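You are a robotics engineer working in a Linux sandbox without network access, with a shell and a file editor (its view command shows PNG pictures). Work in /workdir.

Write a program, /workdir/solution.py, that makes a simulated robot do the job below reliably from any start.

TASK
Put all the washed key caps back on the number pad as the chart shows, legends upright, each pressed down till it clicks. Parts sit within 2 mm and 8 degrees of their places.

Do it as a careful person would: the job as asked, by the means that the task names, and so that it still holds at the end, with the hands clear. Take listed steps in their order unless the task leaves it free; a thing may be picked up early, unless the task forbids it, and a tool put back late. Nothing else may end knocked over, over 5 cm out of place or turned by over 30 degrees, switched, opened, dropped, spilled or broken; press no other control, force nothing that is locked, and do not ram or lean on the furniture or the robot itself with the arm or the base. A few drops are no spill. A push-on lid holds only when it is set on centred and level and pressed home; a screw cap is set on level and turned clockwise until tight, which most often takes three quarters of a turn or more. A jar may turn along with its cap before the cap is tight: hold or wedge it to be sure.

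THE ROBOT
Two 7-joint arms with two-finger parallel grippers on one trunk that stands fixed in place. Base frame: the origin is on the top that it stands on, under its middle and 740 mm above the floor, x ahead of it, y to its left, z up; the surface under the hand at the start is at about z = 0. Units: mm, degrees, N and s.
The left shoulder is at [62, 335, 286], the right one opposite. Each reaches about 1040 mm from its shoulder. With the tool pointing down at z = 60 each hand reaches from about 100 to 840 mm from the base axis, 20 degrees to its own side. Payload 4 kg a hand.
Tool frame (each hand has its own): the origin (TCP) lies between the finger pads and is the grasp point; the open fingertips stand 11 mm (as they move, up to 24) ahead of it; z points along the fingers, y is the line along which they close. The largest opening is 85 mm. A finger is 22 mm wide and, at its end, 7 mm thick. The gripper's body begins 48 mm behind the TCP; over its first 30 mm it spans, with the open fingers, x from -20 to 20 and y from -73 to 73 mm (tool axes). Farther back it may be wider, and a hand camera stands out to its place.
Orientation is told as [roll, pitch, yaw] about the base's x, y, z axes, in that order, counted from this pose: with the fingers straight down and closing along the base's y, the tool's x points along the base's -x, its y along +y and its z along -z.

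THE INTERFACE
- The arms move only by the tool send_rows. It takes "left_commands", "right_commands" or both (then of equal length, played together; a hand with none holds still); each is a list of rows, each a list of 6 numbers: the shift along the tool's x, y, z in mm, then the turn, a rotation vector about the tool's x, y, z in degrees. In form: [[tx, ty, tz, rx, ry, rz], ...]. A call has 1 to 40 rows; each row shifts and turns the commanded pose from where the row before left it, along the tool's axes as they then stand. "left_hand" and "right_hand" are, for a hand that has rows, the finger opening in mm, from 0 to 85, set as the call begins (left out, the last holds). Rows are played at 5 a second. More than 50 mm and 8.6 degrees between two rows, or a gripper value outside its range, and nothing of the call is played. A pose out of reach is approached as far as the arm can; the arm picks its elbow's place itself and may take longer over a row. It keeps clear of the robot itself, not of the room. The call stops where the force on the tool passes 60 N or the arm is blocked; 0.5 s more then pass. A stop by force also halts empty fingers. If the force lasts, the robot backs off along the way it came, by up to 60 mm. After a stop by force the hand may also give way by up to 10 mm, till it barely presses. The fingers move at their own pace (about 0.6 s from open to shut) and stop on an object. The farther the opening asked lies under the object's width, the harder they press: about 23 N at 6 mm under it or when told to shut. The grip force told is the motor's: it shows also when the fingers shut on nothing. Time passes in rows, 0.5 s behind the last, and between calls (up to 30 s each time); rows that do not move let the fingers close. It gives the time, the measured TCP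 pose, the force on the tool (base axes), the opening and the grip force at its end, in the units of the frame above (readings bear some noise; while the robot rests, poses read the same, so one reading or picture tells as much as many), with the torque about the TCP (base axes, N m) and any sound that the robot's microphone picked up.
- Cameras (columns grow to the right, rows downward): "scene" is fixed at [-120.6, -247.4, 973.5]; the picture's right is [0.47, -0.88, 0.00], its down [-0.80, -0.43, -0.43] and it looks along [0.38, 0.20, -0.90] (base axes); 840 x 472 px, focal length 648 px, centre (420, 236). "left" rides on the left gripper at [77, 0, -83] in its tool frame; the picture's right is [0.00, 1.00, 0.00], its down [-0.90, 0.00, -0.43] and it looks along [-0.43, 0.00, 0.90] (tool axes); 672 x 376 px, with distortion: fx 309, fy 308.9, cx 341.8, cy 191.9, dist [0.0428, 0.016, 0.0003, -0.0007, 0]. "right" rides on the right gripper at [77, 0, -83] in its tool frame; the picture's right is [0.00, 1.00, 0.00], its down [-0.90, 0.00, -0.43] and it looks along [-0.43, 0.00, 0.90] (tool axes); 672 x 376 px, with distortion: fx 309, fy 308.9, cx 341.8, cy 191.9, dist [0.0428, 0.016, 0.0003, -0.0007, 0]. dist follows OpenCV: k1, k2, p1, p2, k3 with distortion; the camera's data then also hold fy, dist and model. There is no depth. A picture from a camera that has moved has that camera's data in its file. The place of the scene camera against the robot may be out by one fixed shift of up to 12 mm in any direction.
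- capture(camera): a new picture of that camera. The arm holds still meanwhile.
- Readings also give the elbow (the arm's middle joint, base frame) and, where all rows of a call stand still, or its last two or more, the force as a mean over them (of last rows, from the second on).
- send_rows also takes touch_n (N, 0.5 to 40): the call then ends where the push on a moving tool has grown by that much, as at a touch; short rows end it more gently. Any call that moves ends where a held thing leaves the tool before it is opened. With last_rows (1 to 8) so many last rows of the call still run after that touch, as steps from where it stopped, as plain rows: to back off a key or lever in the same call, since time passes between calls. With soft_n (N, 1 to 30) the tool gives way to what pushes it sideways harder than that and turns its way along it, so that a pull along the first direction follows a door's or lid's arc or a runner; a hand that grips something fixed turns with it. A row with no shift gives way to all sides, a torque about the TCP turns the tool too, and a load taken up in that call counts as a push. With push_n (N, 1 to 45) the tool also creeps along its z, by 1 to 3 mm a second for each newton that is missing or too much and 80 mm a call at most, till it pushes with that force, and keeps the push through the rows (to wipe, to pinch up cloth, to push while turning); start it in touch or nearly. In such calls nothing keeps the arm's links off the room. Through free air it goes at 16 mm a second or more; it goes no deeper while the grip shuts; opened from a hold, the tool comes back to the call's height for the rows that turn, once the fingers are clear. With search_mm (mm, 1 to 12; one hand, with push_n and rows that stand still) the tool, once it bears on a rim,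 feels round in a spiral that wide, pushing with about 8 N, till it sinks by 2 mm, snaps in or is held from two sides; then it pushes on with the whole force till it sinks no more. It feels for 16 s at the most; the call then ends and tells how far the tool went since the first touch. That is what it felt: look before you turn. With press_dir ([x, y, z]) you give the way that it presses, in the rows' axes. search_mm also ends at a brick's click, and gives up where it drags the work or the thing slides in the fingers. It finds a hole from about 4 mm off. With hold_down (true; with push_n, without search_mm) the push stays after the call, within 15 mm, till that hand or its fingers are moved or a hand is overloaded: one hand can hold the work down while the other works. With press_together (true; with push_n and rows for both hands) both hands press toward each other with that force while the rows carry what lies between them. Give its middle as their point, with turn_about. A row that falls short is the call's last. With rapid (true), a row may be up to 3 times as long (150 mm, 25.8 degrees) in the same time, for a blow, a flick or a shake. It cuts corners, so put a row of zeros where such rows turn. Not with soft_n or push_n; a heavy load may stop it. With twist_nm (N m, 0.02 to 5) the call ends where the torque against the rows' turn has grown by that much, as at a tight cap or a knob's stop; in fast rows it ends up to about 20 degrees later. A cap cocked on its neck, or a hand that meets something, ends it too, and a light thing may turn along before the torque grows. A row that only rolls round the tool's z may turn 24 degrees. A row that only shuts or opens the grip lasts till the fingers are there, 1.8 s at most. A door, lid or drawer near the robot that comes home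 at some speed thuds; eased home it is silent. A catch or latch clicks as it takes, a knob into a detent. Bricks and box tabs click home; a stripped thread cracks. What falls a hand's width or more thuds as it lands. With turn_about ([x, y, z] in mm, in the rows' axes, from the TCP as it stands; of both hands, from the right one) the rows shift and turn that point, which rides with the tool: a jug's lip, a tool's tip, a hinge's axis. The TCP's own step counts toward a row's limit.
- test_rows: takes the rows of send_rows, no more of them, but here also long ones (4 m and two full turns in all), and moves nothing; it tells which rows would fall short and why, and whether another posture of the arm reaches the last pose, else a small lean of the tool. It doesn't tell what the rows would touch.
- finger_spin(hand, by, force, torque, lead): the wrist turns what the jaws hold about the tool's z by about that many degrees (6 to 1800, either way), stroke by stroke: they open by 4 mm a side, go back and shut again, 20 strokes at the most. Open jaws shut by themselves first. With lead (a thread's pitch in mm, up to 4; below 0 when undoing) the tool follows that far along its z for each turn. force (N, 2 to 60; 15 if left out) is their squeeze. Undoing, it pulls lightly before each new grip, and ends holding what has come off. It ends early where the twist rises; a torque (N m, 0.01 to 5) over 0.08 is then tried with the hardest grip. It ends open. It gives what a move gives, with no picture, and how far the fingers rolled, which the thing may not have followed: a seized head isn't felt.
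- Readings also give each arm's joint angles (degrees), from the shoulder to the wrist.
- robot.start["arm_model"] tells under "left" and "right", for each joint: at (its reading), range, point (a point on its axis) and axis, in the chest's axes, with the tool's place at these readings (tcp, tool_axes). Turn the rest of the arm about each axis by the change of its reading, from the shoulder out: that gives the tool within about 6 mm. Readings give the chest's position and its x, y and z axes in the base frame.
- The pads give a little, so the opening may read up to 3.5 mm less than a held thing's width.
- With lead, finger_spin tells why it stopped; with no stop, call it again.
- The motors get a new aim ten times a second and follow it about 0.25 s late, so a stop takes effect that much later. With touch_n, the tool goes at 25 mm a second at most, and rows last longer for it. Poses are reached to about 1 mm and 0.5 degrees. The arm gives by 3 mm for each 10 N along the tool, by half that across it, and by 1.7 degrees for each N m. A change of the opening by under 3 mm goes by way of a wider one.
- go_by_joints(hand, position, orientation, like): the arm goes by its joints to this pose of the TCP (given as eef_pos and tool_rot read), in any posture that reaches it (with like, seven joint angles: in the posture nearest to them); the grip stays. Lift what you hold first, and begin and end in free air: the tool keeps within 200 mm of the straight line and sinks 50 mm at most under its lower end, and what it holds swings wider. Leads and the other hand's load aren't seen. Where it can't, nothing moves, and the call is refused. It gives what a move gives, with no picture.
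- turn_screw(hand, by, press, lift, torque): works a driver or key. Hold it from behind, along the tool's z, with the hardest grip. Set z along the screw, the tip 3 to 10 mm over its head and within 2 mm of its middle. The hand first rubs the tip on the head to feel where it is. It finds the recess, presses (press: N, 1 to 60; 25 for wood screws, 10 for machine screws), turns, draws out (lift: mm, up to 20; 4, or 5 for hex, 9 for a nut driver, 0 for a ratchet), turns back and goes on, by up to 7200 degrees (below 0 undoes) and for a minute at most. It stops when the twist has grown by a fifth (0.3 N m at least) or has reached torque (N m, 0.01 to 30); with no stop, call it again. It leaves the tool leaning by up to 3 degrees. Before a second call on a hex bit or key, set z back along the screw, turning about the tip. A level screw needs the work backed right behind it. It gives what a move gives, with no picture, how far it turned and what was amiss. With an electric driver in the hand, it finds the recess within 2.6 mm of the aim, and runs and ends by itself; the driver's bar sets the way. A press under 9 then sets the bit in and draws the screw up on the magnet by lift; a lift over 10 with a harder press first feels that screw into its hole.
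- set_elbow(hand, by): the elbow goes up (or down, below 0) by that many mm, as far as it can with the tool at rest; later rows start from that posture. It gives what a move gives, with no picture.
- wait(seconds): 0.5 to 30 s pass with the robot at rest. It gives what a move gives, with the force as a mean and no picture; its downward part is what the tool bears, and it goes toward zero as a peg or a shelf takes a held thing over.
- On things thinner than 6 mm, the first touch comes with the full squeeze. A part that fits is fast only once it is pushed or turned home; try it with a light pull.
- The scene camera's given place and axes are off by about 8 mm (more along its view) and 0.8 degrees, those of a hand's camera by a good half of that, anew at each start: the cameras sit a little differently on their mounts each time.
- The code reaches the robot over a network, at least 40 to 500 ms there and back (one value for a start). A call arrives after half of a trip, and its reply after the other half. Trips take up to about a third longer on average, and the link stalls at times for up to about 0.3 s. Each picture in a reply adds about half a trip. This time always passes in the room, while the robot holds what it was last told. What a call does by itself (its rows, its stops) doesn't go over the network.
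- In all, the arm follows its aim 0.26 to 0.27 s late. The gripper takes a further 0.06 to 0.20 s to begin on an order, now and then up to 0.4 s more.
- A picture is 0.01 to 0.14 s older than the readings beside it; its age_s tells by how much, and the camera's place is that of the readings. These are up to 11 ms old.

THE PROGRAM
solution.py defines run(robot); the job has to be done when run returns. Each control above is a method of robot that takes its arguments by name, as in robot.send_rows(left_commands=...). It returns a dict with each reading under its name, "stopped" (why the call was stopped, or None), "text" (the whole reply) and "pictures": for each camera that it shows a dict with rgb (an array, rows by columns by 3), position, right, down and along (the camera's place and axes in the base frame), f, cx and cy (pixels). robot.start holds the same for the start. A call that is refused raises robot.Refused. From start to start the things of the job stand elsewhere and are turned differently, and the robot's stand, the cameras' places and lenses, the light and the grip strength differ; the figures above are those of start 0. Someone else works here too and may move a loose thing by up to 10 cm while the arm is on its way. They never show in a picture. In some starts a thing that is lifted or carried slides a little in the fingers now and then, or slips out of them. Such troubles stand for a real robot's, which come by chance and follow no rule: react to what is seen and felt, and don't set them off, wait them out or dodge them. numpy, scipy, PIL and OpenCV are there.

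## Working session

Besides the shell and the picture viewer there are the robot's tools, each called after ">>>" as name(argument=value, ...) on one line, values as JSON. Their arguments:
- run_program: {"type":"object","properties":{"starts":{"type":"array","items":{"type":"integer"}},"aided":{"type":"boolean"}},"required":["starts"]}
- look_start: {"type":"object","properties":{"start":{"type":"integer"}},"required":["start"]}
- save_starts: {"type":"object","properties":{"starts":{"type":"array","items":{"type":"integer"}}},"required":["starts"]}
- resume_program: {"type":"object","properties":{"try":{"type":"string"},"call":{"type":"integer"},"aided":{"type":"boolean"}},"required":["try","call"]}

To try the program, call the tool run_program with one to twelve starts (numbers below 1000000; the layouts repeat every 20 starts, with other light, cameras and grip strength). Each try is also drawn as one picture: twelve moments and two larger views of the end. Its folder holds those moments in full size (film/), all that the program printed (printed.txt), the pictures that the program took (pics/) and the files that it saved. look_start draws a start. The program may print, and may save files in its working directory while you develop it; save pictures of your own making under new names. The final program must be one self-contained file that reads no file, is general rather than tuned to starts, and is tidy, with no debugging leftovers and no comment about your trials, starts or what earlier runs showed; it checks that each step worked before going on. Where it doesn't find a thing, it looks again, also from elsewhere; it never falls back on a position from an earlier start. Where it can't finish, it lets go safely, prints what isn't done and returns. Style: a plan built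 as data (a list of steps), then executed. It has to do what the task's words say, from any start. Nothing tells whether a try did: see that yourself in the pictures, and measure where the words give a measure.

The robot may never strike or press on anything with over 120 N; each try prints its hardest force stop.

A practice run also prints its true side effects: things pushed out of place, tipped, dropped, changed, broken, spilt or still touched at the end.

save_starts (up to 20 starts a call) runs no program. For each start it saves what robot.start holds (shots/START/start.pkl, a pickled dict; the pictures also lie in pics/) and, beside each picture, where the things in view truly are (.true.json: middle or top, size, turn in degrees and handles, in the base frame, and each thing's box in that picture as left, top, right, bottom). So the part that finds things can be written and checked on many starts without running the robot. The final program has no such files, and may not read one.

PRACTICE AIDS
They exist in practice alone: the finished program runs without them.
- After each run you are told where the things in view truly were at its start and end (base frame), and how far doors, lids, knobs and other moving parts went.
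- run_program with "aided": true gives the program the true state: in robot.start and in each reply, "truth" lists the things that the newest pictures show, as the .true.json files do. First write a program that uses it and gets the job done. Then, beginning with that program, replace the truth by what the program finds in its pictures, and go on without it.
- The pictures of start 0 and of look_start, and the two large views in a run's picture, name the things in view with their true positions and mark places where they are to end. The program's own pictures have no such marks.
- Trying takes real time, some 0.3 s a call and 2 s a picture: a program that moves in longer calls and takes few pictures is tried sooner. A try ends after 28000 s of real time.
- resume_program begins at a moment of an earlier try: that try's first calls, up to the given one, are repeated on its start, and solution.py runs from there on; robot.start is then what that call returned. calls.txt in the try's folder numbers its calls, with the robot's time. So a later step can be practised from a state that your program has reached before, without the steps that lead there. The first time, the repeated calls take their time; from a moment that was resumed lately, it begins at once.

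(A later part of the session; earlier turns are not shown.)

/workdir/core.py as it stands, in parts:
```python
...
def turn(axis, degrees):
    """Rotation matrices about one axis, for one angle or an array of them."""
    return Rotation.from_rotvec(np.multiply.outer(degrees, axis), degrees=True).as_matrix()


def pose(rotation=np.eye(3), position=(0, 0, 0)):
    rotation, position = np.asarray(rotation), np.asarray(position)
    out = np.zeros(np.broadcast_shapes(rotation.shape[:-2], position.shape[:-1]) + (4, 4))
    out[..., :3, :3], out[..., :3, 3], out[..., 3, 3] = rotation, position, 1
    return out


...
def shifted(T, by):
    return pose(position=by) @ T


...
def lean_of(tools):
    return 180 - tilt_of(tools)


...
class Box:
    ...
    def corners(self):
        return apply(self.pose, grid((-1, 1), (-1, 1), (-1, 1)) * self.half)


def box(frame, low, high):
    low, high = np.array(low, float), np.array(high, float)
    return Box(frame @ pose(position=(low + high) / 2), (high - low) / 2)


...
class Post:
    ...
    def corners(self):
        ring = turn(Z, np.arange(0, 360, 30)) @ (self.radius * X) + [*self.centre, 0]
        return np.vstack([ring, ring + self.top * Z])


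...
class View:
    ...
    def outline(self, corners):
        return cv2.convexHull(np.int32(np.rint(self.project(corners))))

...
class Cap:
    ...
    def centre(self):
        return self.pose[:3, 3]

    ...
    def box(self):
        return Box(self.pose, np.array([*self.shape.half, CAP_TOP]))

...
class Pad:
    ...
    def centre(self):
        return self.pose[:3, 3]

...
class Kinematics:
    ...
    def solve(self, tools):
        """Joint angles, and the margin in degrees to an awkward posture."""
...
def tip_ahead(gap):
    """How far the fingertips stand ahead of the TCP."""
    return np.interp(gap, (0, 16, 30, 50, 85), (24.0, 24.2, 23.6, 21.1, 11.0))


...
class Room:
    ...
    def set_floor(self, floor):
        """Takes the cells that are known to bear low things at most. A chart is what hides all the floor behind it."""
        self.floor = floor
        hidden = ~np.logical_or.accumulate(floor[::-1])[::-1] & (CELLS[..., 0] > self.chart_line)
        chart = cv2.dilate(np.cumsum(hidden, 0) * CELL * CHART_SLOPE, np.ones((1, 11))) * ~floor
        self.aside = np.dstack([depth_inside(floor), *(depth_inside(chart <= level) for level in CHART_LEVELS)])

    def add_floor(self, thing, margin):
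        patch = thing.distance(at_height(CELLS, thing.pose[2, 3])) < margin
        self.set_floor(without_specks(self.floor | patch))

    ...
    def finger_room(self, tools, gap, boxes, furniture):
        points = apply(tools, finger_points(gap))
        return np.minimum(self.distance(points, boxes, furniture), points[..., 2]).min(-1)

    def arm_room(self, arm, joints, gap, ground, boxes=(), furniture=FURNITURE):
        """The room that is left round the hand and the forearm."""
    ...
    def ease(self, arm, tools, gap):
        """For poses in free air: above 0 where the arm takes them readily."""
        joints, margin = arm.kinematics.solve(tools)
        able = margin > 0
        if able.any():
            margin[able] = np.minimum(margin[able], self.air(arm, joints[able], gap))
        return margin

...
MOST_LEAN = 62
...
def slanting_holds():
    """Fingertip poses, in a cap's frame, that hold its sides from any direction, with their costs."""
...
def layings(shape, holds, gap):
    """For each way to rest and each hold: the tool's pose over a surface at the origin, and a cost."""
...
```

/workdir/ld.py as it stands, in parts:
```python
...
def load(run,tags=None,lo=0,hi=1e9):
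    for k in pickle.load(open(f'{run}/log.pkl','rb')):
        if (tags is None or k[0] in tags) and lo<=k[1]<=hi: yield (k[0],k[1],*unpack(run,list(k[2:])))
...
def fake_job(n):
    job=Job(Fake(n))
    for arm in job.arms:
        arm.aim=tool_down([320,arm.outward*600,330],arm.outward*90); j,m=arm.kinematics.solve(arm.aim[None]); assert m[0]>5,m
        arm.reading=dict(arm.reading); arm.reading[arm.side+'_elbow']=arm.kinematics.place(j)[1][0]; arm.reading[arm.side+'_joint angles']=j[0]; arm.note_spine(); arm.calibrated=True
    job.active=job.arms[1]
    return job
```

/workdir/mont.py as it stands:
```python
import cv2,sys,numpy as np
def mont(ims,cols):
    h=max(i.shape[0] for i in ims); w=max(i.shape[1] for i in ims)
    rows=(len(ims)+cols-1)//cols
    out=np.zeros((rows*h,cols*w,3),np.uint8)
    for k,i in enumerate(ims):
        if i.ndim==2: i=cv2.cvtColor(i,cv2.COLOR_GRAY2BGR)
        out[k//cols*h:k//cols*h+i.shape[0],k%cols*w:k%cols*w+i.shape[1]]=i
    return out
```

```bash
cd /workdir; cat ld.py; cat t20.py; cat parts/40_cap*; cat parts/20_view*
```

```text
import pickle,numpy as np,cv2,glob,time,sys
from core import *
from mont import mont
def mkview(d):
    v=View.__new__(View); v.__dict__.update({k:x for k,x in d.items() if k!='png'}); v.rgb=cv2.imdecode(d['png'],-1).astype(np.float32); v.gray=v.rgb.mean(2); v.covered=np.zeros(v.gray.shape,np.uint8); v.glow=0.
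    return v.behind(apply(v.tool,finger_hulls(v.gap)))
def load_old(run,tags=None):
    return [(k[0],[mkview(d) for d in k[1]],*k[2:]) for k in pickle.load(open(f'{run}/log.pkl','rb')) if tags is None or k[0] in tags]
import functools
@functools.cache
def picmap(run):
    caps=[int(l.split()[0]) for l in open(f'{run}/calls.txt') if 'capture' in l]
    files=sorted((f for f in glob.glob(f'{run}/pics/*.png') if not f.split('/')[-1].startswith('000')),key=lambda f:int(f.split('/')[-1].split('_')[0]))
    assert len(caps)==len(files),(len(caps),len(files))
    return dict(zip(caps,files))
def unpack(run,x):
    if isinstance(x,tuple) and isinstance(x[0],str):
        if x[0]=='view':
            v=View.__new__(View); v.__dict__.update(x[1]); v.rgb=cv2.imread(picmap(run)[v.n])[...,::-1].astype(np.float32); v.gray=v.rgb.mean(2); v.covered=cv2.imdecode(x[2],-1); return v
        if x[0]=='cap': return Cap(SHAPES[x[1]],*x[2:]) if len(x)==8 else Cap(SHAPES[x[1]],*x[2:6],0,x[6])
        if x[0]=='pad': return Pad(*x[1:])
    return [unpack(run,y) for y in x] if isinstance(x,list) else x
def load(run,tags=None,lo=0,hi=1e9):
    for k in pickle.load(open(f'{run}/log.pkl','rb')):
        if (tags is None or k[0] in tags) and lo<=k[1]<=hi: yield (k[0],k[1],*unpack(run,list(k[2:])))
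def crop(v,p,r=40,z=3):
    u=v.project(np.array(p,float)); im=cv2.getRectSubPix(v.rgb,(2*r,2*r),(float(round(u[0])-0.5),float(round(u[1])-0.5)))
    return np.clip(cv2.resize(im,None,fx=z,fy=z,interpolation=cv2.INTER_CUBIC),0,255).astype(np.uint8)[:,:,::-1].copy(), np.round(u)-r
RUNS=['runs/007_start22','runs/007_start29','runs/008_start24','runs/008_start26','runs/008_start27','runs/008_start33','runs/008_start36']
def draw(v,cap,r=36,z=4,at=None,label=''):
    shape,cap=cap.shape,cap.pose
    im,o=crop(v,cap[:3,3] if at is None else at,r,z)
    sh=shape.visible(apply(inverse(cap),v.eye[None])[0])
    px=v.project(apply(cap,shape.points[sh]))
    for p,c in zip(px,v.clear(px)): cv2.circle(im,tuple(np.round(((p-o)+0.5)*z-0.5).astype(int)),1,(0,0,255) if c else (255,0,0),-1)
    cv2.putText(im,label,(2,12),0,0.45,(0,255,255),1)
    return im
NAMES=dict(lock='Num Lock',slash='/',star='*',back='Back',seven='7',eight='8',nine='9',minus='-',four='4',five='5',six='6',plus='+',one='1',two='2',three='3',enter='Enter',zero='0',point='Del')
def name_of(t): return NAMES.get(t['name'].split()[0])
class Fake:
    Refused=Exception
    def __init__(s,n): s.start=pickle.load(open(f'shots/{n}/start.pkl','rb'))
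def fake_job(n):
    job=Job(Fake(n))
    for arm in job.arms:
        arm.aim=tool_down([320,arm.outward*600,330],arm.outward*90); j,m=arm.kinematics.solve(arm.aim[None]); assert m[0]>5,m
        arm.reading=dict(arm.reading); arm.reading[arm.side+'_elbow']=arm.kinematics.place(j)[1][0]; arm.reading[arm.side+'_joint angles']=j[0]; arm.note_spine(); arm.calibrated=True
    job.active=job.arms[1]
    return job
from ld import *
np.set_printoptions(suppress=True,precision=1,linewidth=200)
run='runs/013_start50'
F=list(load(run,['floor']))
_,n,views,cap,place,pad=[k for k in load(run,['identify'],145,145)][0]
job=fake_job(10); job.pad=pad; job.room.chart_line=410
for k in F:
    job.room.set_floor(np.unpackbits(k[2])[:380*700].reshape(380,700)>0); job.room.add_floor(cap.box(),18)
    e=Errand(place,cap=cap)
    for f in (100,55,25):
        for st in (True,False):
            G=list(find_grips(job.room,pad,cap,st,[],f))
            if G: g=min(G,key=lambda g:g.cost); print(k[1],f,st,len(G),g.arm.side,round(g.cost,1),(cap.pose@g.hold)[:3,3],Rotation.from_matrix((cap.pose@g.hold)[:3,:3]@TOOL_DOWN).as_euler('xyz',degrees=True))
for run in ['runs/013_start59','runs/013_start48']:
  for _,n,v,c in load(run,['again']):
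    c.share=1
    r=find_again(v,c); d=r.centre-c.centre
    print(n,round(angle_between(v.eye-c.centre,Z)),d,end=' | ')


# ---------------------------------------------------------------- the caps

CAP_TOP = 9.0
SKIRT = -1.0        # the height of the body's lower face in the cap's frame
SKIRT_HALF, TOP_HALF, STEM_HALF = 9.0, 7.8, 3.5
ROUNDING = 0.2      # edges show this far inside their faces' planes
LEGEND_SCALE = 3


class Solid:
    """A block with a rectangular top and bottom."""

    def __init__(self, low_half, high_half, low, high):
        signs = np.array([(1, -1), (1, 1), (-1, 1), (-1, -1)])
        self.corners = np.vstack([np.column_stack([signs * low_half, [low] * 4]),
                                  np.column_stack([signs * high_half, [high] * 4])])
        self.faces = np.array([[i, (i + 1) % 4, (i + 1) % 4 + 4, i + 4] for i in range(4)]
                              + [[4, 5, 6, 7], [3, 2, 1, 0]])
        a, b, c, _ = self.corners[self.faces.T]
        self.normals = unit(np.cross(b - a, c - b))
        self.offsets = np.sum(self.normals * a, 1)

    def distance(self, points):
        return (points @ self.normals.T - self.offsets).max(-1)

    def hides(self, points, eyes):
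        """For each eye and point, whether the block lies between them."""
        start = points @ self.normals.T - self.offsets + 2 * ROUNDING
        rate = (eyes[..., None, :] - points) @ self.normals.T
        at = -start / np.where(np.abs(rate) < 1e-9, 1e-9, rate)
        return np.where(rate < 0, at, 0).max(-1) < np.where(rate < 0, 1, at).min(-1)

    def edges(self, spacing, faces):
        """Points along the edges of some faces, with each edge's direction and both its normals."""
        for i, j in itertools.combinations(range(6), 2):
            ends = np.intersect1d(self.faces[i], self.faces[j])
            if len(ends) == 2 and i in faces and j in faces:
                a, b = self.corners[ends]
                length = np.linalg.norm(b - a)
                count = round((length - 2) / spacing)
                for step in 1 + (np.arange(count) + 0.5) * (length - 2) / count:
                    yield a + step * unit(b - a), unit(b - a), self.normals[i], self.normals[j]


class Shape:
    """A cap's body and stem."""

    def __init__(self, name, extra):
        self.name = name
        self.half, self.top_half = SKIRT_HALF + np.array(extra), TOP_HALF + np.array(extra)
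        self.body = Solid(self.half, self.top_half, SKIRT, CAP_TOP)
        self.stem = Solid([STEM_HALF] * 2, [STEM_HALF] * 2, -CAP_TOP, SKIRT)
        self.corners = np.vstack([self.body.corners, self.stem.corners[:4]])
        edges = [*self.body.edges(2.2, range(6)), *self.stem.edges(2.2, (0, 1, 2, 3, 5))]
        self.points, self.along, self.left, self.right = map(np.array, zip(*edges))
        self.points -= ROUNDING * (self.left + self.right)
        self.symmetry = 2 if any(extra) else 4
        x, y = (np.arange(-n, n + 1) / LEGEND_SCALE for n in np.floor((self.top_half - 0.6) * LEGEND_SCALE))
        self.face = np.stack([*np.meshgrid(x, -y), np.full((len(y), len(x)), CAP_TOP)], -1)

    def visible(self, eyes):
        """Which edge points show from eyes in the cap's frame."""
        sight = unit(eyes[..., None, :] - self.points)
        facing = np.maximum(np.sum(sight * self.left, -1), np.sum(sight * self.right, -1)) > 0.12
        return facing & ~self.body.hides(self.points, eyes) & ~self.stem.hides(self.points, eyes)

    @cached_property
    def rests(self):
        """The turns in which it can lie on a level surface, all but for their yaw.

        It stands on its stem, lies on its top, and for each side leans on the skirt or lies on that side.
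        """
        on_side = 90 + np.degrees(np.arctan2(SKIRT_HALF - TOP_HALF, CAP_TOP - SKIRT))
        out = [np.eye(3), turn(X, 180)]
        for axis, half in zip((Y, X, -Y, -X), np.tile(self.half, 2)):
            on_skirt = np.degrees(np.arctan2(SKIRT + CAP_TOP - 0.4, half - STEM_HALF + 0.3))
            out += [turn(axis, on_skirt), turn(axis, on_side)]
        return np.array(out)

    def resting_turns(self, step=6):
        """Its resting turns at every yaw that makes a difference."""
        return np.concatenate([turn(Z, np.arange(0, 360 / (self.symmetry if i < 2 else 1), step)) @ rest
                               for i, rest in enumerate(self.rests[:2 + 8 // self.symmetry])])

    def any_turns(self, step=15):
        """All its turns that look different, about so many degrees apart."""
        out = []
        for tilt in range(0, 181, step):
            count = max(round(360 / self.symmetry / step * np.sin(np.radians(tilt))), 1)
            for spin in np.arange(count) * 360 / self.symmetry / count:
                out.append(turn(Z, np.arange(0, 360, step)) @ turn(X, tilt) @ turn(Z, spin))
        return np.concatenate(out)

    def height(self, rotations):
        """How high its middle lies over the surface that it rests on."""
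        return -(rotations[..., 2, :] @ self.corners.T).min(-1)


SHAPES = {name: Shape(name, extra) for name, extra in
          (("square", (0, 0)), ("wide", (PITCH / 2, 0)), ("tall", (0, PITCH / 2)))}


@dataclass(eq=False)
class Cap:
    """A cap as it was seen. Its name, and with it the way its legend points, may be unknown."""
    shape: Shape
    pose: np.ndarray
    name: str = None
    match: float = 0.0      # how well the legend matches
    share: float = 0.0      # how much of its edges the pictures bear out
    stem: float = 0.0       # the same for the stem alone
    score: float = 0.0      # all the evidence, to compare guesses

    @property
    def centre(self):
        return self.pose[:3, 3]

    @property
    def likely(self):
        return self.share > 0.3 if self.name else self.score > 6 and self.share > 0.5

    @property
    def sure(self):
        """Other things have a cap's outline too; only its legend or its stem tells it from them."""
        return self.likely and (self.name is not None or self.stem > 0.31)

    def corners(self, grown=1.0):
        return apply(self.pose, self.shape.corners * grown)

    def box(self):
        return Box(self.pose, np.array([*self.shape.half, CAP_TOP]))

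    def moved(self, by):
        return replace(self, pose=by @ self.pose)


def edge_pixels(view, shape, placed):
    """For poses of a cap: its edge points' pixels, direction numbers and lengths as seen."""
    points = apply(placed, shape.points)
    pixels = view.project(points)
    step = view.project(apply(placed, shape.points + shape.along)) - pixels
    direction = np.rint(np.arctan2(step[..., 0], -step[..., 1]) / np.pi * DIRECTIONS).astype(int) % DIRECTIONS
    shows = shape.visible(apply(inverse(placed), view.eye[None])[..., 0, :]) & view.clear(pixels)
    return pixels, direction, shows * np.minimum(np.linalg.norm(step, axis=-1) / view.scale(points), 1)


def search_cap(views, shape, rotations, places, resting=True):
    """For each turn, its best score and pose; resting places lie under the cap, others in its middle."""
    lifts = np.outer(shape.height(rotations) * resting, Z)
    middle = places.mean(0) + lifts
    total = np.zeros((len(rotations), len(places)), np.float32)
    for view in views:
        pixels, direction, length = edge_pixels(view, shape, pose(rotations, middle))
        shifts = view.project(places + lifts.mean(0)) - view.project(middle.mean(0))
        reach = int(np.abs(shifts).max()) + 2
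        if reach > 150 or not length.any():
            continue
        low = np.floor(pixels[length > 0].min(0)).astype(int) - reach
        size = (np.ceil(pixels[length > 0].max(0)).astype(int) + reach + 4 - low) // 2 * 2
        cut = np.float32([[1, 0, -low[0]], [0, 1, -low[1]]])
        maps = np.array([cv2.GaussianBlur(np.float32(cv2.warpAffine(plane, cut, size)) / 255 - 0.2, None,
                                          0.55 * view.scale(middle[0])) for plane in view.edges])
        halves = np.array([[maps[:, i::2, j::2] for j in (0, 1)] for i in (0, 1)])
        windows = np.lib.stride_tricks.sliding_window_view(halves, (reach + 1,) * 2, (3, 4))
        corner, odd = np.divmod(np.rint(pixels).astype(int) - low - reach, 2)
        for i, shown in enumerate(length > 0):
            stack = windows[(*odd[i, shown].T[::-1], direction[i, shown], *corner[i, shown].T[::-1])]
            scores = np.tensordot(np.float32(length[i, shown]), stack, 1)
            total[i] += pixel_values(scores, (shifts[None] + reach) / 2)[0]
    return total.max(1) / len(views), pose(rotations, places[total.argmax(1)] + lifts)


def edge_marks(view, shape, placed, reach):
    """Measures a cap's edges within reach (mm) of where the pose puts them."""
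    shows = shape.visible(apply(inverse(placed), view.eye[None])[0])
    reach = np.clip(round(reach * view.scale(placed[:3, 3]) * 4) / 4, 1.25, 10)
    outward, along = (part @ placed[:3, :3].T for part in (shape.left + shape.right, shape.along))
    pixels, normals, steps, fall = edge_profiles(view, view.rgb, apply(placed, shape.points), outward, along, reach)
    change = np.sqrt(np.mean(fall ** 2, -1)) / (pixel_values(view.gray, pixels[:, None]) + 25)
    offset, strength = peak_offsets(steps, change * np.exp(-0.3 * (steps / reach) ** 2))
    weights = shows * view.clear(pixels) * strength / (strength + 0.04)
    return Marks(view, shape.points, pixels + offset[:, None] * normals, normals, weights)


# ---------------------------------------------------------------- the legends

@cache
def legends():
    """For each cap, where its top is lighter (above 0) or darker than its ground."""
    ink = np.frombuffer(zlib.decompress(base64.b64decode(LEGEND_INK)), np.uint8).astype(np.float32) / 7
    out = {}
    for name, key in KEYS.items():
        rows, columns, _ = SHAPES[key.shape].face.shape
        out[name] = ink[:rows * columns].reshape(rows, columns) * (1 if key.colour == "blue" else -1)
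        ink = ink[rows * columns:]
    return out


def strokes(image):
    """What is left of a picture of a cap's top when broad shadows are taken out."""
    return image - cv2.GaussianBlur(image, None, 1.3 * LEGEND_SCALE, borderType=cv2.BORDER_REFLECT)


def top_face(view, shape, placed):
    """A cap's top as the picture shows it, its blur along x and y, and how squarely it is seen."""
    points = apply(placed, shape.face.reshape(-1, 3)).reshape(shape.face.shape)
    pixels = view.project(points)
    stretch = np.array([np.linalg.norm(np.diff(pixels, axis=k), axis=-1).mean() for k in (1, 0)])
    blur = np.sqrt(np.clip((0.75 / (stretch + 1e-6)) ** 2 - 1.1, 0.1, 50))
    facing = unit(view.eye - points.mean((0, 1))) @ placed[:3, 2]
    return pixel_values(view.gray, pixels), blur, max(facing - 0.3, 0) * (view.clear(pixels).mean() > 0.85)


def legend_matches(views, cap, options):
    """How well the cap's top matches each legend and quarter turn; also how well it shows."""
    total, shown = np.zeros(len(options)), 0.0
< truncated lines 286-288 >
... weight > 0:
            shown += weight
            face = np.pad(strokes(np.log(np.maximum(face[2:-2, 2:-2], 0) + 10)), 4)
            for i, (name, quarter) in enumerate(options):
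                ink = cv2.GaussianBlur(np.rot90(legends()[name], quarter).copy(), None, blur[0], sigmaY=blur[1])
                ink = np.pad(strokes(ink[2:-2, 2:-2]), 2)
                total[i] += weight * cv2.matchTemplate(face, ink, cv2.TM_CCOEFF_NORMED).max()
    return total / max(shown, 1e-6), shown


def read_legend(views, cap):
    """The cap with its name and its true turn, if its legend is plain; also how well its top shows."""
    options = [(name, quarter) for name in KEYS for quarter in range(4)
               if np.rot90(legends()[name], quarter).shape == cap.shape.face.shape[:2]]
    matches, shown = legend_matches(views, cap, options)
    second, match = np.sort(matches)[-2:]
    if match < 0.7 or match - second < 0.25 * (1 - match) + 0.01 or shown < 0.15:
        return replace(cap, name=None, match=match), shown
    name, quarter = options[matches.argmax()]
    return Cap(SHAPES[KEYS[name].shape], cap.pose @ pose(turn(Z, 90 * quarter)), name, match), shown


def legend_marks(view, name, placed):
    """Measures where the strokes of a legend lie, from the shades along them."""
    shape = SHAPES[KEYS[name].shape]
    _, blur, weight = top_face(view, shape, placed)
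    ink = cv2.GaussianBlur(legends()[name], None, blur[0], sigmaY=blur[1])
    near = cv2.dilate(np.abs(ink), np.ones((3, 3))) > 0.15
    near[[0, 1, -2, -1]] = near[:, [0, 1, -2, -1]] = False
    local, ink = shape.face[near], ink[near]
    pixels = view.project(apply(placed, local))
    shade, *around = pixel_values(view.gray, pixels + np.array([(0, 0), *np.eye(2), *-np.eye(2)])[:, None] / 2)
    slope = np.subtract(around[:2], around[2:]).T
    light = np.column_stack([np.ones(len(ink)), local[:, :2], local[:, :2] ** 2])
    terms = np.hstack([light, ink[:, None] * light[:, :3]])
    expected, blank = (part @ np.linalg.lstsq(part, shade, rcond=None)[0] for part in (terms, light))
    size = np.linalg.norm(slope, axis=1) + 1e-3
    offset = np.clip((expected - shade) / size, -2, 2)
    likeness = np.std(expected - blank) / (np.std(shade - blank) + 1e-3)
    weights = 30 * weight * (likeness > 0.5) * view.clear(pixels) * size ** 2 / np.sum(size ** 2)
    return Marks(view, local, pixels + offset[:, None] * unit(slope), unit(slope), weights)


def fit_cap(views, cap, spread, axes=np.eye(3)):
    """Fits the cap's pose to its edges and its legend, and weighs the evidence for it."""
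    def measure(placed, reach):
        marks = [edge_marks(view, cap.shape, placed, reach) for view in views]
        return marks + [legend_marks(view, cap.name, placed) for view in views if cap.name]

    start = cap.pose
    placed = align(measure, start, near_pose(start, spread, axes), (1.5, 1.0, 0.6, 0.4))
    cap, shown = read_legend(views, replace(cap, pose=placed))
    if cap.name:
        prior = near_pose(start @ inverse(placed) @ cap.pose, spread, axes)
        cap.pose = align(measure, cap.pose, prior, (0.6, 0.4))
    found, whole = np.zeros((2, len(cap.shape.points)))
    for view in views:
        pixels, direction, length = edge_pixels(view, cap.shape, cap.pose)
        column, row = np.rint(pixels.T * (length > 0)).astype(int)
        found += length * view.edges[direction, row, column] / 255
        whole += length
    stem = cap.shape.points[:, 2] < SKIRT - 0.5
    cap.share, cap.stem = found.sum() / (whole.sum() + 1e-3), found[stem].sum() / (whole[stem].sum() + 6)
    cap.score = np.sum(found - 0.3 * whole) / len(views) + 30 * (cap.match - 0.65) * min(2 * shown / len(views), 1)
    return cap


def distinct(shape, scores, poses, count):
    """The best few poses that differ clearly from each other."""
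    chosen = []
    for placed in poses[np.argsort(-scores)[:150]]:
        corners = apply(placed, shape.corners)
        if all(np.linalg.norm(corners[:, None] - other, axis=-1).min(1).max() > 4 for _, other in chosen):
            chosen.append((placed, corners))
    return [placed for placed, _ in chosen[:count]]


def cap_guesses(views, place, shapes, surfaces):
    """Caps that may explain the pictures, resting near the place on surfaces at the given heights."""
    found = []
    for shape in shapes:
        span = np.arange(-13.0, 14) if shape.name == "square" else np.arange(-20.0, 21)
        places = grid(span + place[0], span + place[1], surfaces)
        scores, poses = search_cap(views, shape, shape.resting_turns(), places)
        found += [fit_cap(views, Cap(shape, placed), (3, 3, 2, 3, 3, 10)) for placed in distinct(shape, scores, poses, 3)]
    return found


def leaning_guesses(views, place, shapes):
    """Caps that may explain the pictures, near the place and at any slant."""
    found, span = [], np.arange(-12, 12.1, 1.5)
    for shape in shapes:
        places = grid(span, span, span[3:-3]) + place
        scores, poses = search_cap(views, shape, shape.any_turns(), places, resting=False)
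        found += [fit_cap(views, Cap(shape, placed), (3, 3, 3, 15, 15, 15)) for placed in distinct(shape, scores, poses, 8)]
    return found


def settled(cap, surfaces):
    """The cap exactly at rest on one of the surfaces, if that is about how it was seen."""
    ups = cap.shape.rests[:, 2] @ cap.pose[:3, :3].T
    up = ups[ups[:, 2].argmax()]
    level = replace(cap, pose=turned_towards(cap.pose, up, Z, cap.centre))
    gaps = np.subtract(surfaces, level.corners()[:, 2].min())
    gap = gaps[np.abs(gaps).argmin()]
    return level.moved(pose(position=gap * Z)) if angle_between(up, Z) < 3 and abs(gap) < 1.8 else cap


def find_again(view, cap, approach):
    """The cap where one more picture shows it, if it still lies about as it did.

    One picture tells little about its distance, so it is kept at its depth along the fingers' approach.
    """
    span = np.arange(-6, 6.1, 0.5)
    rotations = turn(Z, np.arange(-12, 13, 3)) @ cap.pose[:3, :3]
    scores, poses = search_cap([view], cap.shape, rotations, grid(span, span, (0,)) + cap.centre, resting=False)
    fits = [fit_cap([view], replace(cap, pose=placed), (3, 3, 0.15, 0.5, 0.5, 5)) for placed in (cap.pose, poses[scores.argmax()])]
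    seen = same_cap(max(fits, key=lambda fit: fit.score), cap)
    sight = unit(seen.centre - view.eye)
    return seen.moved(pose(position=sight * ((cap.centre - seen.centre) @ approach) / (sight @ approach)))


def find_in_hand(view, tool, cap):
    """A held cap where its own hand's camera shows it. It may have slid or turned between the fingers.

    One picture tells little about its distance, so it is kept near its depth in the fingers.
    """
    axes = tool[:3, :3]
    firm = fit_cap([view], cap, (1.5, 0.5, 0.35, 0.7, 2, 1), axes)
    places = cap.centre + np.outer(np.arange(-9, 9.1, 0.5), axes[:, 0])
    rotations = turn(axes[:, 1], np.arange(-32, 33, 4)) @ cap.pose[:3, :3]
    scores, poses = search_cap([view], cap.shape, rotations, places, resting=False)
    slid = [fit_cap([view], replace(cap, pose=placed), (3, 0.5, 0.35, 0.7, 6, 1), axes)
            for placed in [cap.pose, *distinct(cap.shape, scores, poses, 2)]]
    return same_cap(max([firm, *slid], key=lambda fit: fit.score + 2 * (fit is firm)), cap)


def same_cap(seen, known):
    """The cap as it is seen now, provided that it is the known one."""
    if seen.name and known.name and (seen.name != known.name or turn_between(seen.pose, known.pose) > 45):
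        raise Trouble(f"the cap taken for {known.name} now reads {seen.name}")
    if seen.share < (0.3 if seen.name else 0.45):
        raise Trouble("the cap isn't where it was")
    if seen.name and not known.name:
        quarters = seen.pose @ pose(turn(Z, np.arange(0, 360, 90)))
        return replace(known, pose=quarters[turn_between(known.pose, quarters).argmin()])
    return replace(known, pose=seen.pose)


# ---------------------------------------------------------------- pictures

DIRECTIONS = 12


class View:
    """A picture and the camera that took it."""

    def __init__(self, picture, correction=np.eye(4), glow=0.0):
        self.rgb = picture["rgb"].astype(np.float32)
        self.gray = self.rgb.mean(2)
        axes = np.column_stack([picture["right"], picture["down"], picture["along"]])
        self.given = pose(Rotation.from_matrix(axes).as_matrix(), picture["position"])
        self.pose = self.given @ correction
        self.focal = np.array([picture["f"], picture.get("fy", picture["f"])])
        self.centre = np.array([picture["cx"], picture["cy"]])
        self.lens = picture.get("dist", np.zeros(5))
        self.glow = glow        # by how many pixels light things spread over dark ones
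        self.covered = np.zeros(self.gray.shape, np.uint8)

    @property
    def eye(self):
        return self.pose[:3, 3]

    def project(self, points):
        q = (points - self.eye) @ self.pose[:3, :3]
        depth = np.maximum(q[..., 2], 1.0)
        x, y = np.clip(q[..., 0] / depth, -3, 3), np.clip(q[..., 1] / depth, -3, 3)
        k1, k2, p1, p2, k3 = self.lens
        r2 = x * x + y * y
        gain = 1 + r2 * (k1 + r2 * (k2 + r2 * k3))
        u = x * gain + 2 * p1 * x * y + p2 * (r2 + 2 * x * x)
        v = y * gain + 2 * p2 * x * y + p1 * (r2 + 2 * y * y)
        return np.stack([u, v], -1) * self.focal + self.centre

    def scale(self, points):
        """Pixels for each mm, at the points."""
        return self.focal[0] / np.maximum((points - self.eye) @ self.pose[:3, 2], 1.0)

    def outline(self, corners):
        return cv2.convexHull(np.int32(np.rint(self.project(corners))))

    def behind(self, things):
        """The view with all that is covered which convex things hide; each is given by its corners."""
        view = copy.copy(self)
        view.covered = self.covered.copy()
        for corners in things:
            if ((corners - self.eye) @ self.pose[:3, 2]).min() > 15:
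                cv2.fillConvexPoly(view.covered, self.outline(corners), 1)
        return view

    def uncovered(self):
        view = copy.copy(self)
        view.covered = np.zeros_like(self.covered)
        return view

    def clear(self, pixels):
        """Whether the pixels lie well inside the picture and are not covered."""
        last = np.subtract(self.gray.shape[::-1], 1)
        index = np.clip(np.rint(pixels), 0, last).astype(int)
        return np.all((index > 2) & (index < last - 2), -1) & (self.covered[index[..., 1], index[..., 0]] == 0)

    def overlooks(self, points):
        """Whether the points show in the picture, and from well above."""
        sight = self.eye - points
        return self.clear(self.project(points)) & (np.linalg.norm(sight[..., :2], axis=-1) < 1.3 * sight[..., 2])

    def sample(self, points, image=None):
        """The picture's values at a two-dimensional array of points in the room."""
        return pixel_values(self.gray if image is None else image, self.project(points))

    @cached_property
    def slopes(self):
        """The products xx, xy and yy of the picture's slopes, relative to its brightness."""
        tones = cv2.GaussianBlur(np.log(self.rgb + 25), None, 0.8)
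        dx, dy = (cv2.Sobel(tones, cv2.CV_32F, k, 1 - k) / 8 for k in (1, 0))
        return [cv2.GaussianBlur(part.mean(2), None, 0.5) for part in (dx * dx, dx * dy, dy * dy)]

    @cached_property
    def edges(self):
        """For each direction and pixel, how clearly an edge with that normal passes, from 0 to 255."""
        xx, xy, yy = self.slopes
        angles = np.linspace(0, 2 * np.pi, DIRECTIONS, endpoint=False, dtype=np.float32)[:, None, None]
        energy = xx + yy + 1e-12
        aligned = np.maximum(((xx - yy) * np.cos(angles) + 2 * xy * np.sin(angles)) / energy, 0) ** 2
        return (255 * aligned * energy / (energy + 0.018 ** 2)).astype(np.uint8)


def pixel_values(image, pixels):
    return cv2.remap(image, pixels.astype(np.float32), None, cv2.INTER_CUBIC,
                     borderMode=cv2.BORDER_REPLICATE)


def edge_profiles(view, image, points, outward, along, reach):
    """How the picture changes across model edges, every quarter of a pixel.

    Gives the edges' pixels, their normals in the picture, the offsets along these
    and the fall of the picture's value at each offset.
    """
    pixels = view.project(points)
    tangent = unit(view.project(points + 0.1 * along) - pixels)
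    normal = tangent[:, ::-1] * [-1, 1]
    side = np.sum((view.project(points + 0.1 * outward) - pixels) * normal, 1)
    normal *= np.where(side < 0, -1, 1)[:, None]
    steps = np.arange(-reach - 0.75, reach + 0.76, 0.25)
    line = pixels[:, None] + steps[:, None] * normal[:, None]
    values = np.mean([pixel_values(image, line + k * tangent[:, None]) for k in (-1, 0, 1)], 0)
    return pixels, normal, steps[3:-3], values[:, :-6] - values[:, 6:]


def peak_offsets(steps, strength):
    """Where each row peaks, to a fraction of a step, and how high; 0 for a peak at its end."""
    best = strength.argmax(1)
    index, rows = np.clip(best, 1, len(steps) - 2), np.arange(len(strength))
    a, b, c = (strength[rows, index + k] for k in (-1, 0, 1))
    fraction = np.clip(0.5 * (a - c) / np.minimum(a - 2 * b + c, -1e-6), -1, 1)
    return steps[index] + fraction * (steps[1] - steps[0]), b * (best == index)


@dataclass
class Marks:
    """Points of a thing, and for each a line in a picture on which it was seen to lie."""
    view: View
    local: np.ndarray
    pixels: np.ndarray
    normals: np.ndarray
    weights: np.ndarray

    def misses(self, placed):
        return np.sum((self.view.project(apply(placed, self.local)) - self.pixels) * self.normals, -1)


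def align(measure, placed, prior, reaches):
    """Fits a pose to the marks that measure(pose, reach) finds within each reach in turn.

    prior(poses) gives further errors, each in units of its spread.
    """
    probes = twist(np.vstack([np.zeros(6), 0.01 * np.eye(6)]))
    for reach in reaches:
        found = measure(placed, reach)
        weights = np.concatenate([marks.weights for marks in found])
        for _ in range(3):
            errors = np.hstack([marks.misses(placed @ probes) for marks in found] + [prior(placed @ probes)])
            miss, slope = errors[0], (errors[1:] - errors[0]) / 0.01
            trust = np.ones(len(miss))
            trust[:len(weights)] = 2 * weights / (1 + (miss[:len(weights)] / (0.3 + reach / 2)) ** 2)
            step = np.linalg.solve(slope * trust @ slope.T + 0.02 * np.eye(6), slope * trust @ miss)
            placed = placed @ twist(-step)
    return placed


def near_pose(expected, spread, axes=np.eye(3)):
    """A prior that holds a pose near the expected one, with spreads along and about the given axes."""
    def prior(placed):
        change = pose(placed[..., :3, :3] @ expected[:3, :3].T, placed[..., :3, 3] - expected[:3, 3])
        return untwist(change) @ np.kron(np.eye(2), axes) / spread
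    return prior
```

View /workdir/runs/017_start47/film.png

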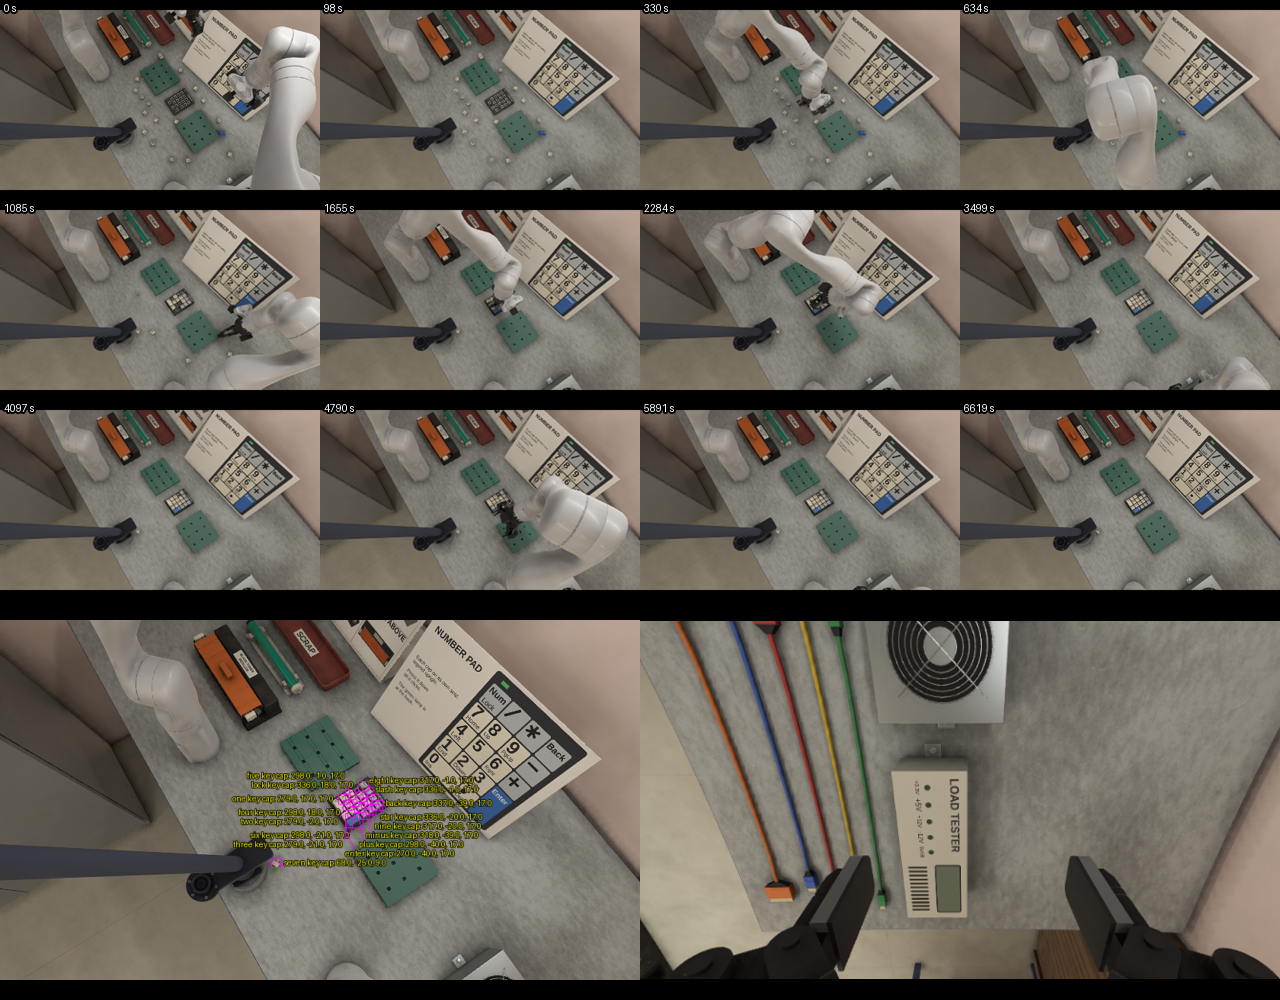

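```bash
cd /workdir; cat mont.py; cat > t23.py <<'E'
from ld import *
np.set_printoptions(suppress=True,precision=1,linewidth=200)
run='runs/017_start47'
K=[k for k in load(run,['identify']) if np.linalg.norm(k[3].centre[:2]-[68,-25])<5]
print([(k[1]) for k in K])
_,n,views,cap,place,pad=K[0]
print(cap.pose)
job=fake_job(7)
ims=[]
for v in views:
    im=np.clip(v.rgb,0,255).astype(np.uint8)[...,::-1].copy()
    for t in job.room.stand[:3]:
        c=t.corners(); 
        if ((c-v.eye)@v.pose[:3,2]).min()>15: cv2.polylines(im,[v.outline(c)],True,(0,255,0),1)
    ims.append(im)
cv2.imwrite('v/a.png',np.vstack([np.hstack(ims[:2]),np.hstack(ims[2:4])]))
E
python3 t23.py
```

```text
import cv2,sys,numpy as np
def mont(ims,cols):
    h=max(i.shape[0] for i in ims); w=max(i.shape[1] for i in ims)
    rows=(len(ims)+cols-1)//cols
    out=np.zeros((rows*h,cols*w,3),np.uint8)
    for k,i in enumerate(ims):
        if i.ndim==2: i=cv2.cvtColor(i,cv2.COLOR_GRAY2BGR)
        out[k//cols*h:k//cols*h+i.shape[0],k%cols*w:k%cols*w+i.shape[1]]=i
    return out
[678, 799, 851, 1013, 1069, 1559, 1616, 2114]
[[  0.1   0.4  -0.9  68.7]
 [  0.   -0.9  -0.4 -25.6]
 [ -1.    0.   -0.1   8.8]
 [  0.    0.    0.    1. ]]
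```

View /workdir/v/a.png

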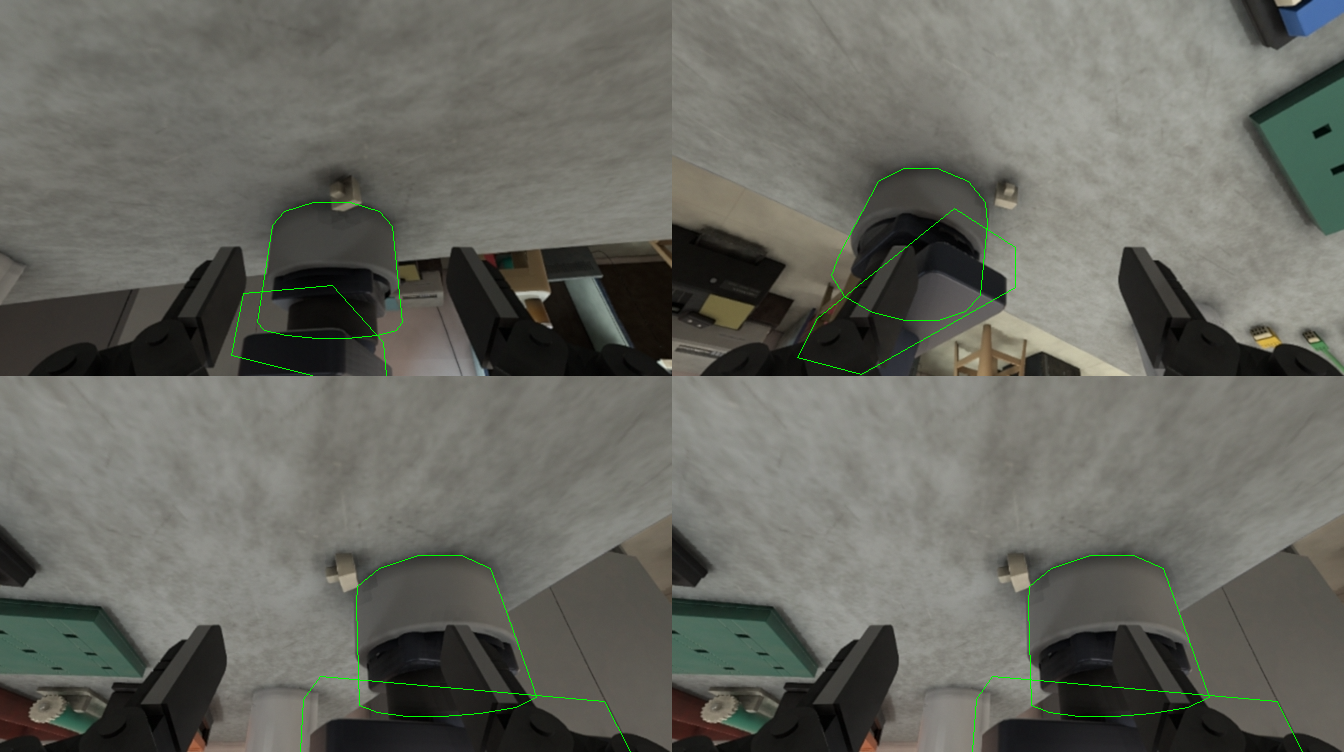

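```bash
cd /workdir; cat > t24.py <<'E'
from ld import *
np.set_printoptions(suppress=True,precision=1,linewidth=200)
run='runs/017_start47'
F=list(load(run,['floor']))
_,n,views,cap,place,pad=[k for k in load(run,['identify'],678,678)][0]
job=fake_job(7); job.pad=pad; job.room.chart_line=410
room=job.room
room.set_floor(np.unpackbits(F[1][2])[:380*700].reshape(380,700)>0); job.room.add_floor(cap.box(),18)
tips,tc=slanting_holds()
for furniture in (100,25):
  for quarter,spare in itertools.product(range(4),(7,)):
    width=18
    holds = pose(turn(Z, 90 * quarter)) @ tips @ pose(position=-tip_ahead(width - 2) * Z)
    lean = lean_of(cap.pose @ holds)
    lay=layings(cap.shape, holds, width + spare)[1].min(0)
    able=(lean<MOST_LEAN)&np.isfinite(lay)
    print(quarter,'lean ok',(lean<MOST_LEAN).sum(),'lay',able.sum())
    if not able.any(): continue
    holds=holds[able]
    fingers = np.minimum(*(room.finger_room(cap.pose @ holds, gap, [], furniture) for gap in (width + spare, width)))
    holds=holds[fingers>0.8]; print('  fingers',len(holds))
    for arm in room.arms:
        T=cap.pose@holds
        R=[]
        for h in (0,25,50):
            j,m=arm.kinematics.solve(shifted(T,h*Z)); R+= [m,room.arm_room(arm,j,25,0,[],furniture)]
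        R+=[room.ease(arm,shifted(T,h*Z),25) for h in (50,75,105,140)]
        R=np.array(R).T
        for l in np.unique(np.round(T[:,0,2],2)):
            s=np.round(T[:,0,2],2)==l
            i=np.argmax(R[s][:,:6].min(1))
            print('   ',arm.side,l,s.sum(),R[s][i])
E
python3 t24.py | head -70
```

```text
0 lean ok 876 lay 605
  fingers 97
    left -0.56 8 [ 15.4  -0.4  15.4  -8.6  15.7  -8.6 -12.6 -11.7   1.7  11.7]
    left -0.47 11 [ 14.4  -6.2  14.7 -11.2  15.3 -11.2 -15.2 -14.2   1.5  12.8]
    left -0.36 14 [ 14.2 -13.8  14.7 -16.4  15.6 -15.9 -19.9 -17.8   1.2  12.2]
    left -0.25 17 [ 14.8 -18.   15.7 -22.7  16.8 -15.2 -19.2 -18.5   2.9   4.7]
    left -0.13 20 [ 13.1 -23.7  17.5 -26.5  19.1 -10.5 -14.5 -16.5 -11.9 -11.9]
    left -0.01 20 [ 15.3 -25.9  19.9 -26.5  21.4 -17.  -21.  -21.  -21.  -21. ]
    left 0.11 7 [ 16.4 -44.8  16.4 -44.5  16.4 -44.2 -48.2 -48.  -47.7 -47.4]
    right -0.56 8 [ 34.9  -0.4  34.9  -8.7  35.1  -8.7 -12.7 -11.7   1.7  11.7]
    right -0.47 11 [ 29.8  -6.2  30.  -11.2  30.6 -11.2 -15.2 -14.2   1.5  12.7]
    right -0.36 14 [ 24.5 -13.8  25.  -16.4  25.8 -15.9 -19.9 -17.8   1.2  12.2]
    right -0.25 17 [ 19.6 -18.1  20.3 -22.7  21.3 -15.2 -19.2 -18.5   2.9   4.7]
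    right -0.13 20 [ 14.8 -23.8  15.7 -26.6  16.9 -10.4 -14.4 -16.5 -11.9 -11.9]
    right -0.01 20 [ 10.2 -26.   12.2 -26.5  13.5 -17.  -21.  -21.  -21.  -21. ]
    right 0.11 7 [  5.7 -42.2   8.8 -42.2  10.1 -42.2 -46.2 -46.2 -46.2 -46.2]
1 lean ok 0 lay 0
2 lean ok 876 lay 645
  fingers 119
    left -0.8 7 [-10.5  15.1 -10.5  -3.1  -7.4  -5.8  -7.4  -3.9   0.5   5.8]
    left -0.73 8 [-10.2   6.8  -6.4  -7.2  -2.3  -7.3  -2.3 -16.3   6.3   7.8]
    left -0.65 7 [ -6.8   5.5  -2.   -6.4   2.9  -6.6 -10.6 -12.1   2.1  10.8]
    left -0.56 8 [ -1.4  -0.4   4.6  -8.7  10.5  -8.7 -12.7 -11.7   1.7  11.7]
    left -0.47 11 [  6.4  -6.2  13.8 -11.2  15.3 -11.2 -15.2 -14.2   1.5   4.4]
    left -0.36 14 [ 14.2 -13.8  14.7 -16.4  15.6 -15.9 -19.9 -17.8 -10.8 -10.8]
    left -0.25 17 [ 14.8 -18.   15.7 -22.7  16.8 -15.2 -19.2 -18.5 -10.9 -10.9]
    left -0.13 20 [ 12.8 -28.7  17.2 -28.7  18.8 -28.7 -32.7 -32.7 -32.7 -32.7]
    left -0.01 20 [ 16.1 -29.8  20.7 -29.8  21.9 -29.8 -33.8 -33.8 -33.8 -33.8]
    left 0.11 7 [ 16.4 -44.8  16.4 -44.5  16.4 -44.2 -48.2 -48.  -47.7 -47.4]
    right -0.8 7 [  0.4  15.2   1.4   0.9   2.5  -2.  -10.9 -11.5   1.5   7.2]
    right -0.73 8 [  1.2  12.5   2.5  -3.    3.7  -4.8  -8.8 -10.6   0.6   8.9]
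    right -0.65 7 [  2.6   6.4   4.   -5.7   5.5  -6.3 -10.3 -10.1   0.1  11. ]
    right -0.56 8 [  4.5  -0.3   6.3  -8.6   8.   -8.6 -12.6 -11.7   1.7  11.7]
    right -0.47 11 [  7.2  -6.2   9.3 -11.2  11.3 -11.2 -15.2 -14.2   1.5   4.4]
    right -0.36 14 [ 11.  -13.7  13.5 -16.4  15.8 -15.9 -19.9 -17.8 -10.8 -10.8]
    right -0.25 17 [ 17.1 -18.   20.2 -22.7  21.3 -15.2 -19.2 -18.6 -11.  -11. ]
    right -0.13 20 [ 15.2 -28.6  16.  -28.6  17.2 -28.6 -32.6 -32.6 -32.6 -32.6]
    right -0.01 20 [ 10.7 -29.8  12.  -29.8  13.4 -29.8 -33.8 -33.8 -33.8 -33.8]
    right 0.11 7 [  5.7 -42.2   8.8 -42.2  10.1 -42.2 -46.2 -46.2 -46.2 -46.2]
3 lean ok 0 lay 0
0 lean ok 876 lay 605
  fingers 97
    left -0.56 8 [ 15.4  -0.4  15.4  -8.6  15.7  -8.6 -12.6 -11.7   1.7  11.7]
    left -0.47 11 [ 14.4  -6.2  14.7 -11.2  15.3 -11.2 -15.2 -14.2   1.5  12.8]
    left -0.36 14 [ 14.2 -13.8  14.7 -16.4  15.6 -15.9 -19.9 -17.8   1.2  12.2]
    left -0.25 17 [ 14.8 -18.   15.7 -22.7  16.8 -15.2 -19.2 -18.5   2.9   4.7]
    left -0.13 20 [ 13.1 -23.7  17.5 -26.5  19.1 -10.5 -14.5 -16.5 -11.9 -11.9]
    left -0.01 20 [ 15.3 -25.9  19.9 -26.5  21.4 -17.  -21.  -21.  -21.  -21. ]
    left 0.11 7 [ 16.4 -44.8  16.4 -44.5  16.4 -44.2 -48.2 -48.  -47.7 -47.4]
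    right -0.56 8 [ 34.9  -0.4  34.9  -8.7  35.1  -8.7 -12.7 -11.7   1.7  11.7]
    right -0.47 11 [ 29.8  -6.2  30.  -11.2  30.6 -11.2 -15.2 -14.2   1.5  12.7]
    right -0.36 14 [ 24.5 -13.8  25.  -16.4  25.8 -15.9 -19.9 -17.8   1.2  12.2]
    right -0.25 17 [ 19.6 -18.1  20.3 -22.7  21.3 -15.2 -19.2 -18.5   2.9   4.7]
    right -0.13 20 [ 14.8 -23.8  15.7 -26.6  16.9 -10.4 -14.4 -16.5 -11.9 -11.9]
    right -0.01 20 [ 10.2 -26.   12.2 -26.5  13.5 -17.  -21.  -21.  -21.  -21. ]
    right 0.11 7 [  5.7 -42.2   8.8 -42.2  10.1 -42.2 -46.2 -46.2 -46.2 -46.2]
1 lean ok 0 lay 0
2 lean ok 876 lay 645
  fingers 119
    left -0.8 7 [-10.5  15.1 -10.5  -3.1  -7.4  -5.8  -7.4  -3.9   0.5   5.8]
    left -0.73 8 [-10.2   6.8  -6.4  -7.2  -2.3  -7.3  -2.3 -16.3   6.3   7.8]
    left -0.65 7 [ -6.8   5.5  -2.   -6.4   2.9  -6.6 -10.6 -12.1   2.1  10.8]
    left -0.56 8 [ -1.4  -0.4   4.6  -8.7  10.5  -8.7 -12.7 -11.7   1.7  11.7]
    left -0.47 11 [  6.4  -6.2  13.8 -11.2  15.3 -11.2 -15.2 -14.2   1.5   4.4]
    left -0.36 14 [ 14.2 -13.8  14.7 -16.4  15.6 -15.9 -19.9 -17.8 -10.8 -10.8]
    left -0.25 17 [ 14.8 -18.   15.7 -22.7  16.8 -15.2 -19.2 -18.5 -10.9 -10.9]
    left -0.13 20 [ 12.8 -28.7  17.2 -28.7  18.8 -28.7 -32.7 -32.7 -32.7 -32.7]
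    left -0.01 20 [ 16.1 -29.8  20.7 -29.8  21.9 -29.8 -33.8 -33.8 -33.8 -33.8]
    left 0.11 7 [ 16.4 -44.8  16.4 -44.5  16.4 -44.2 -48.2 -48.  -47.7 -47.4]
    right -0.8 7 [  0.4  15.2   1.4   0.9   2.5  -2.  -10.9 -11.5   1.5   7.2]
```

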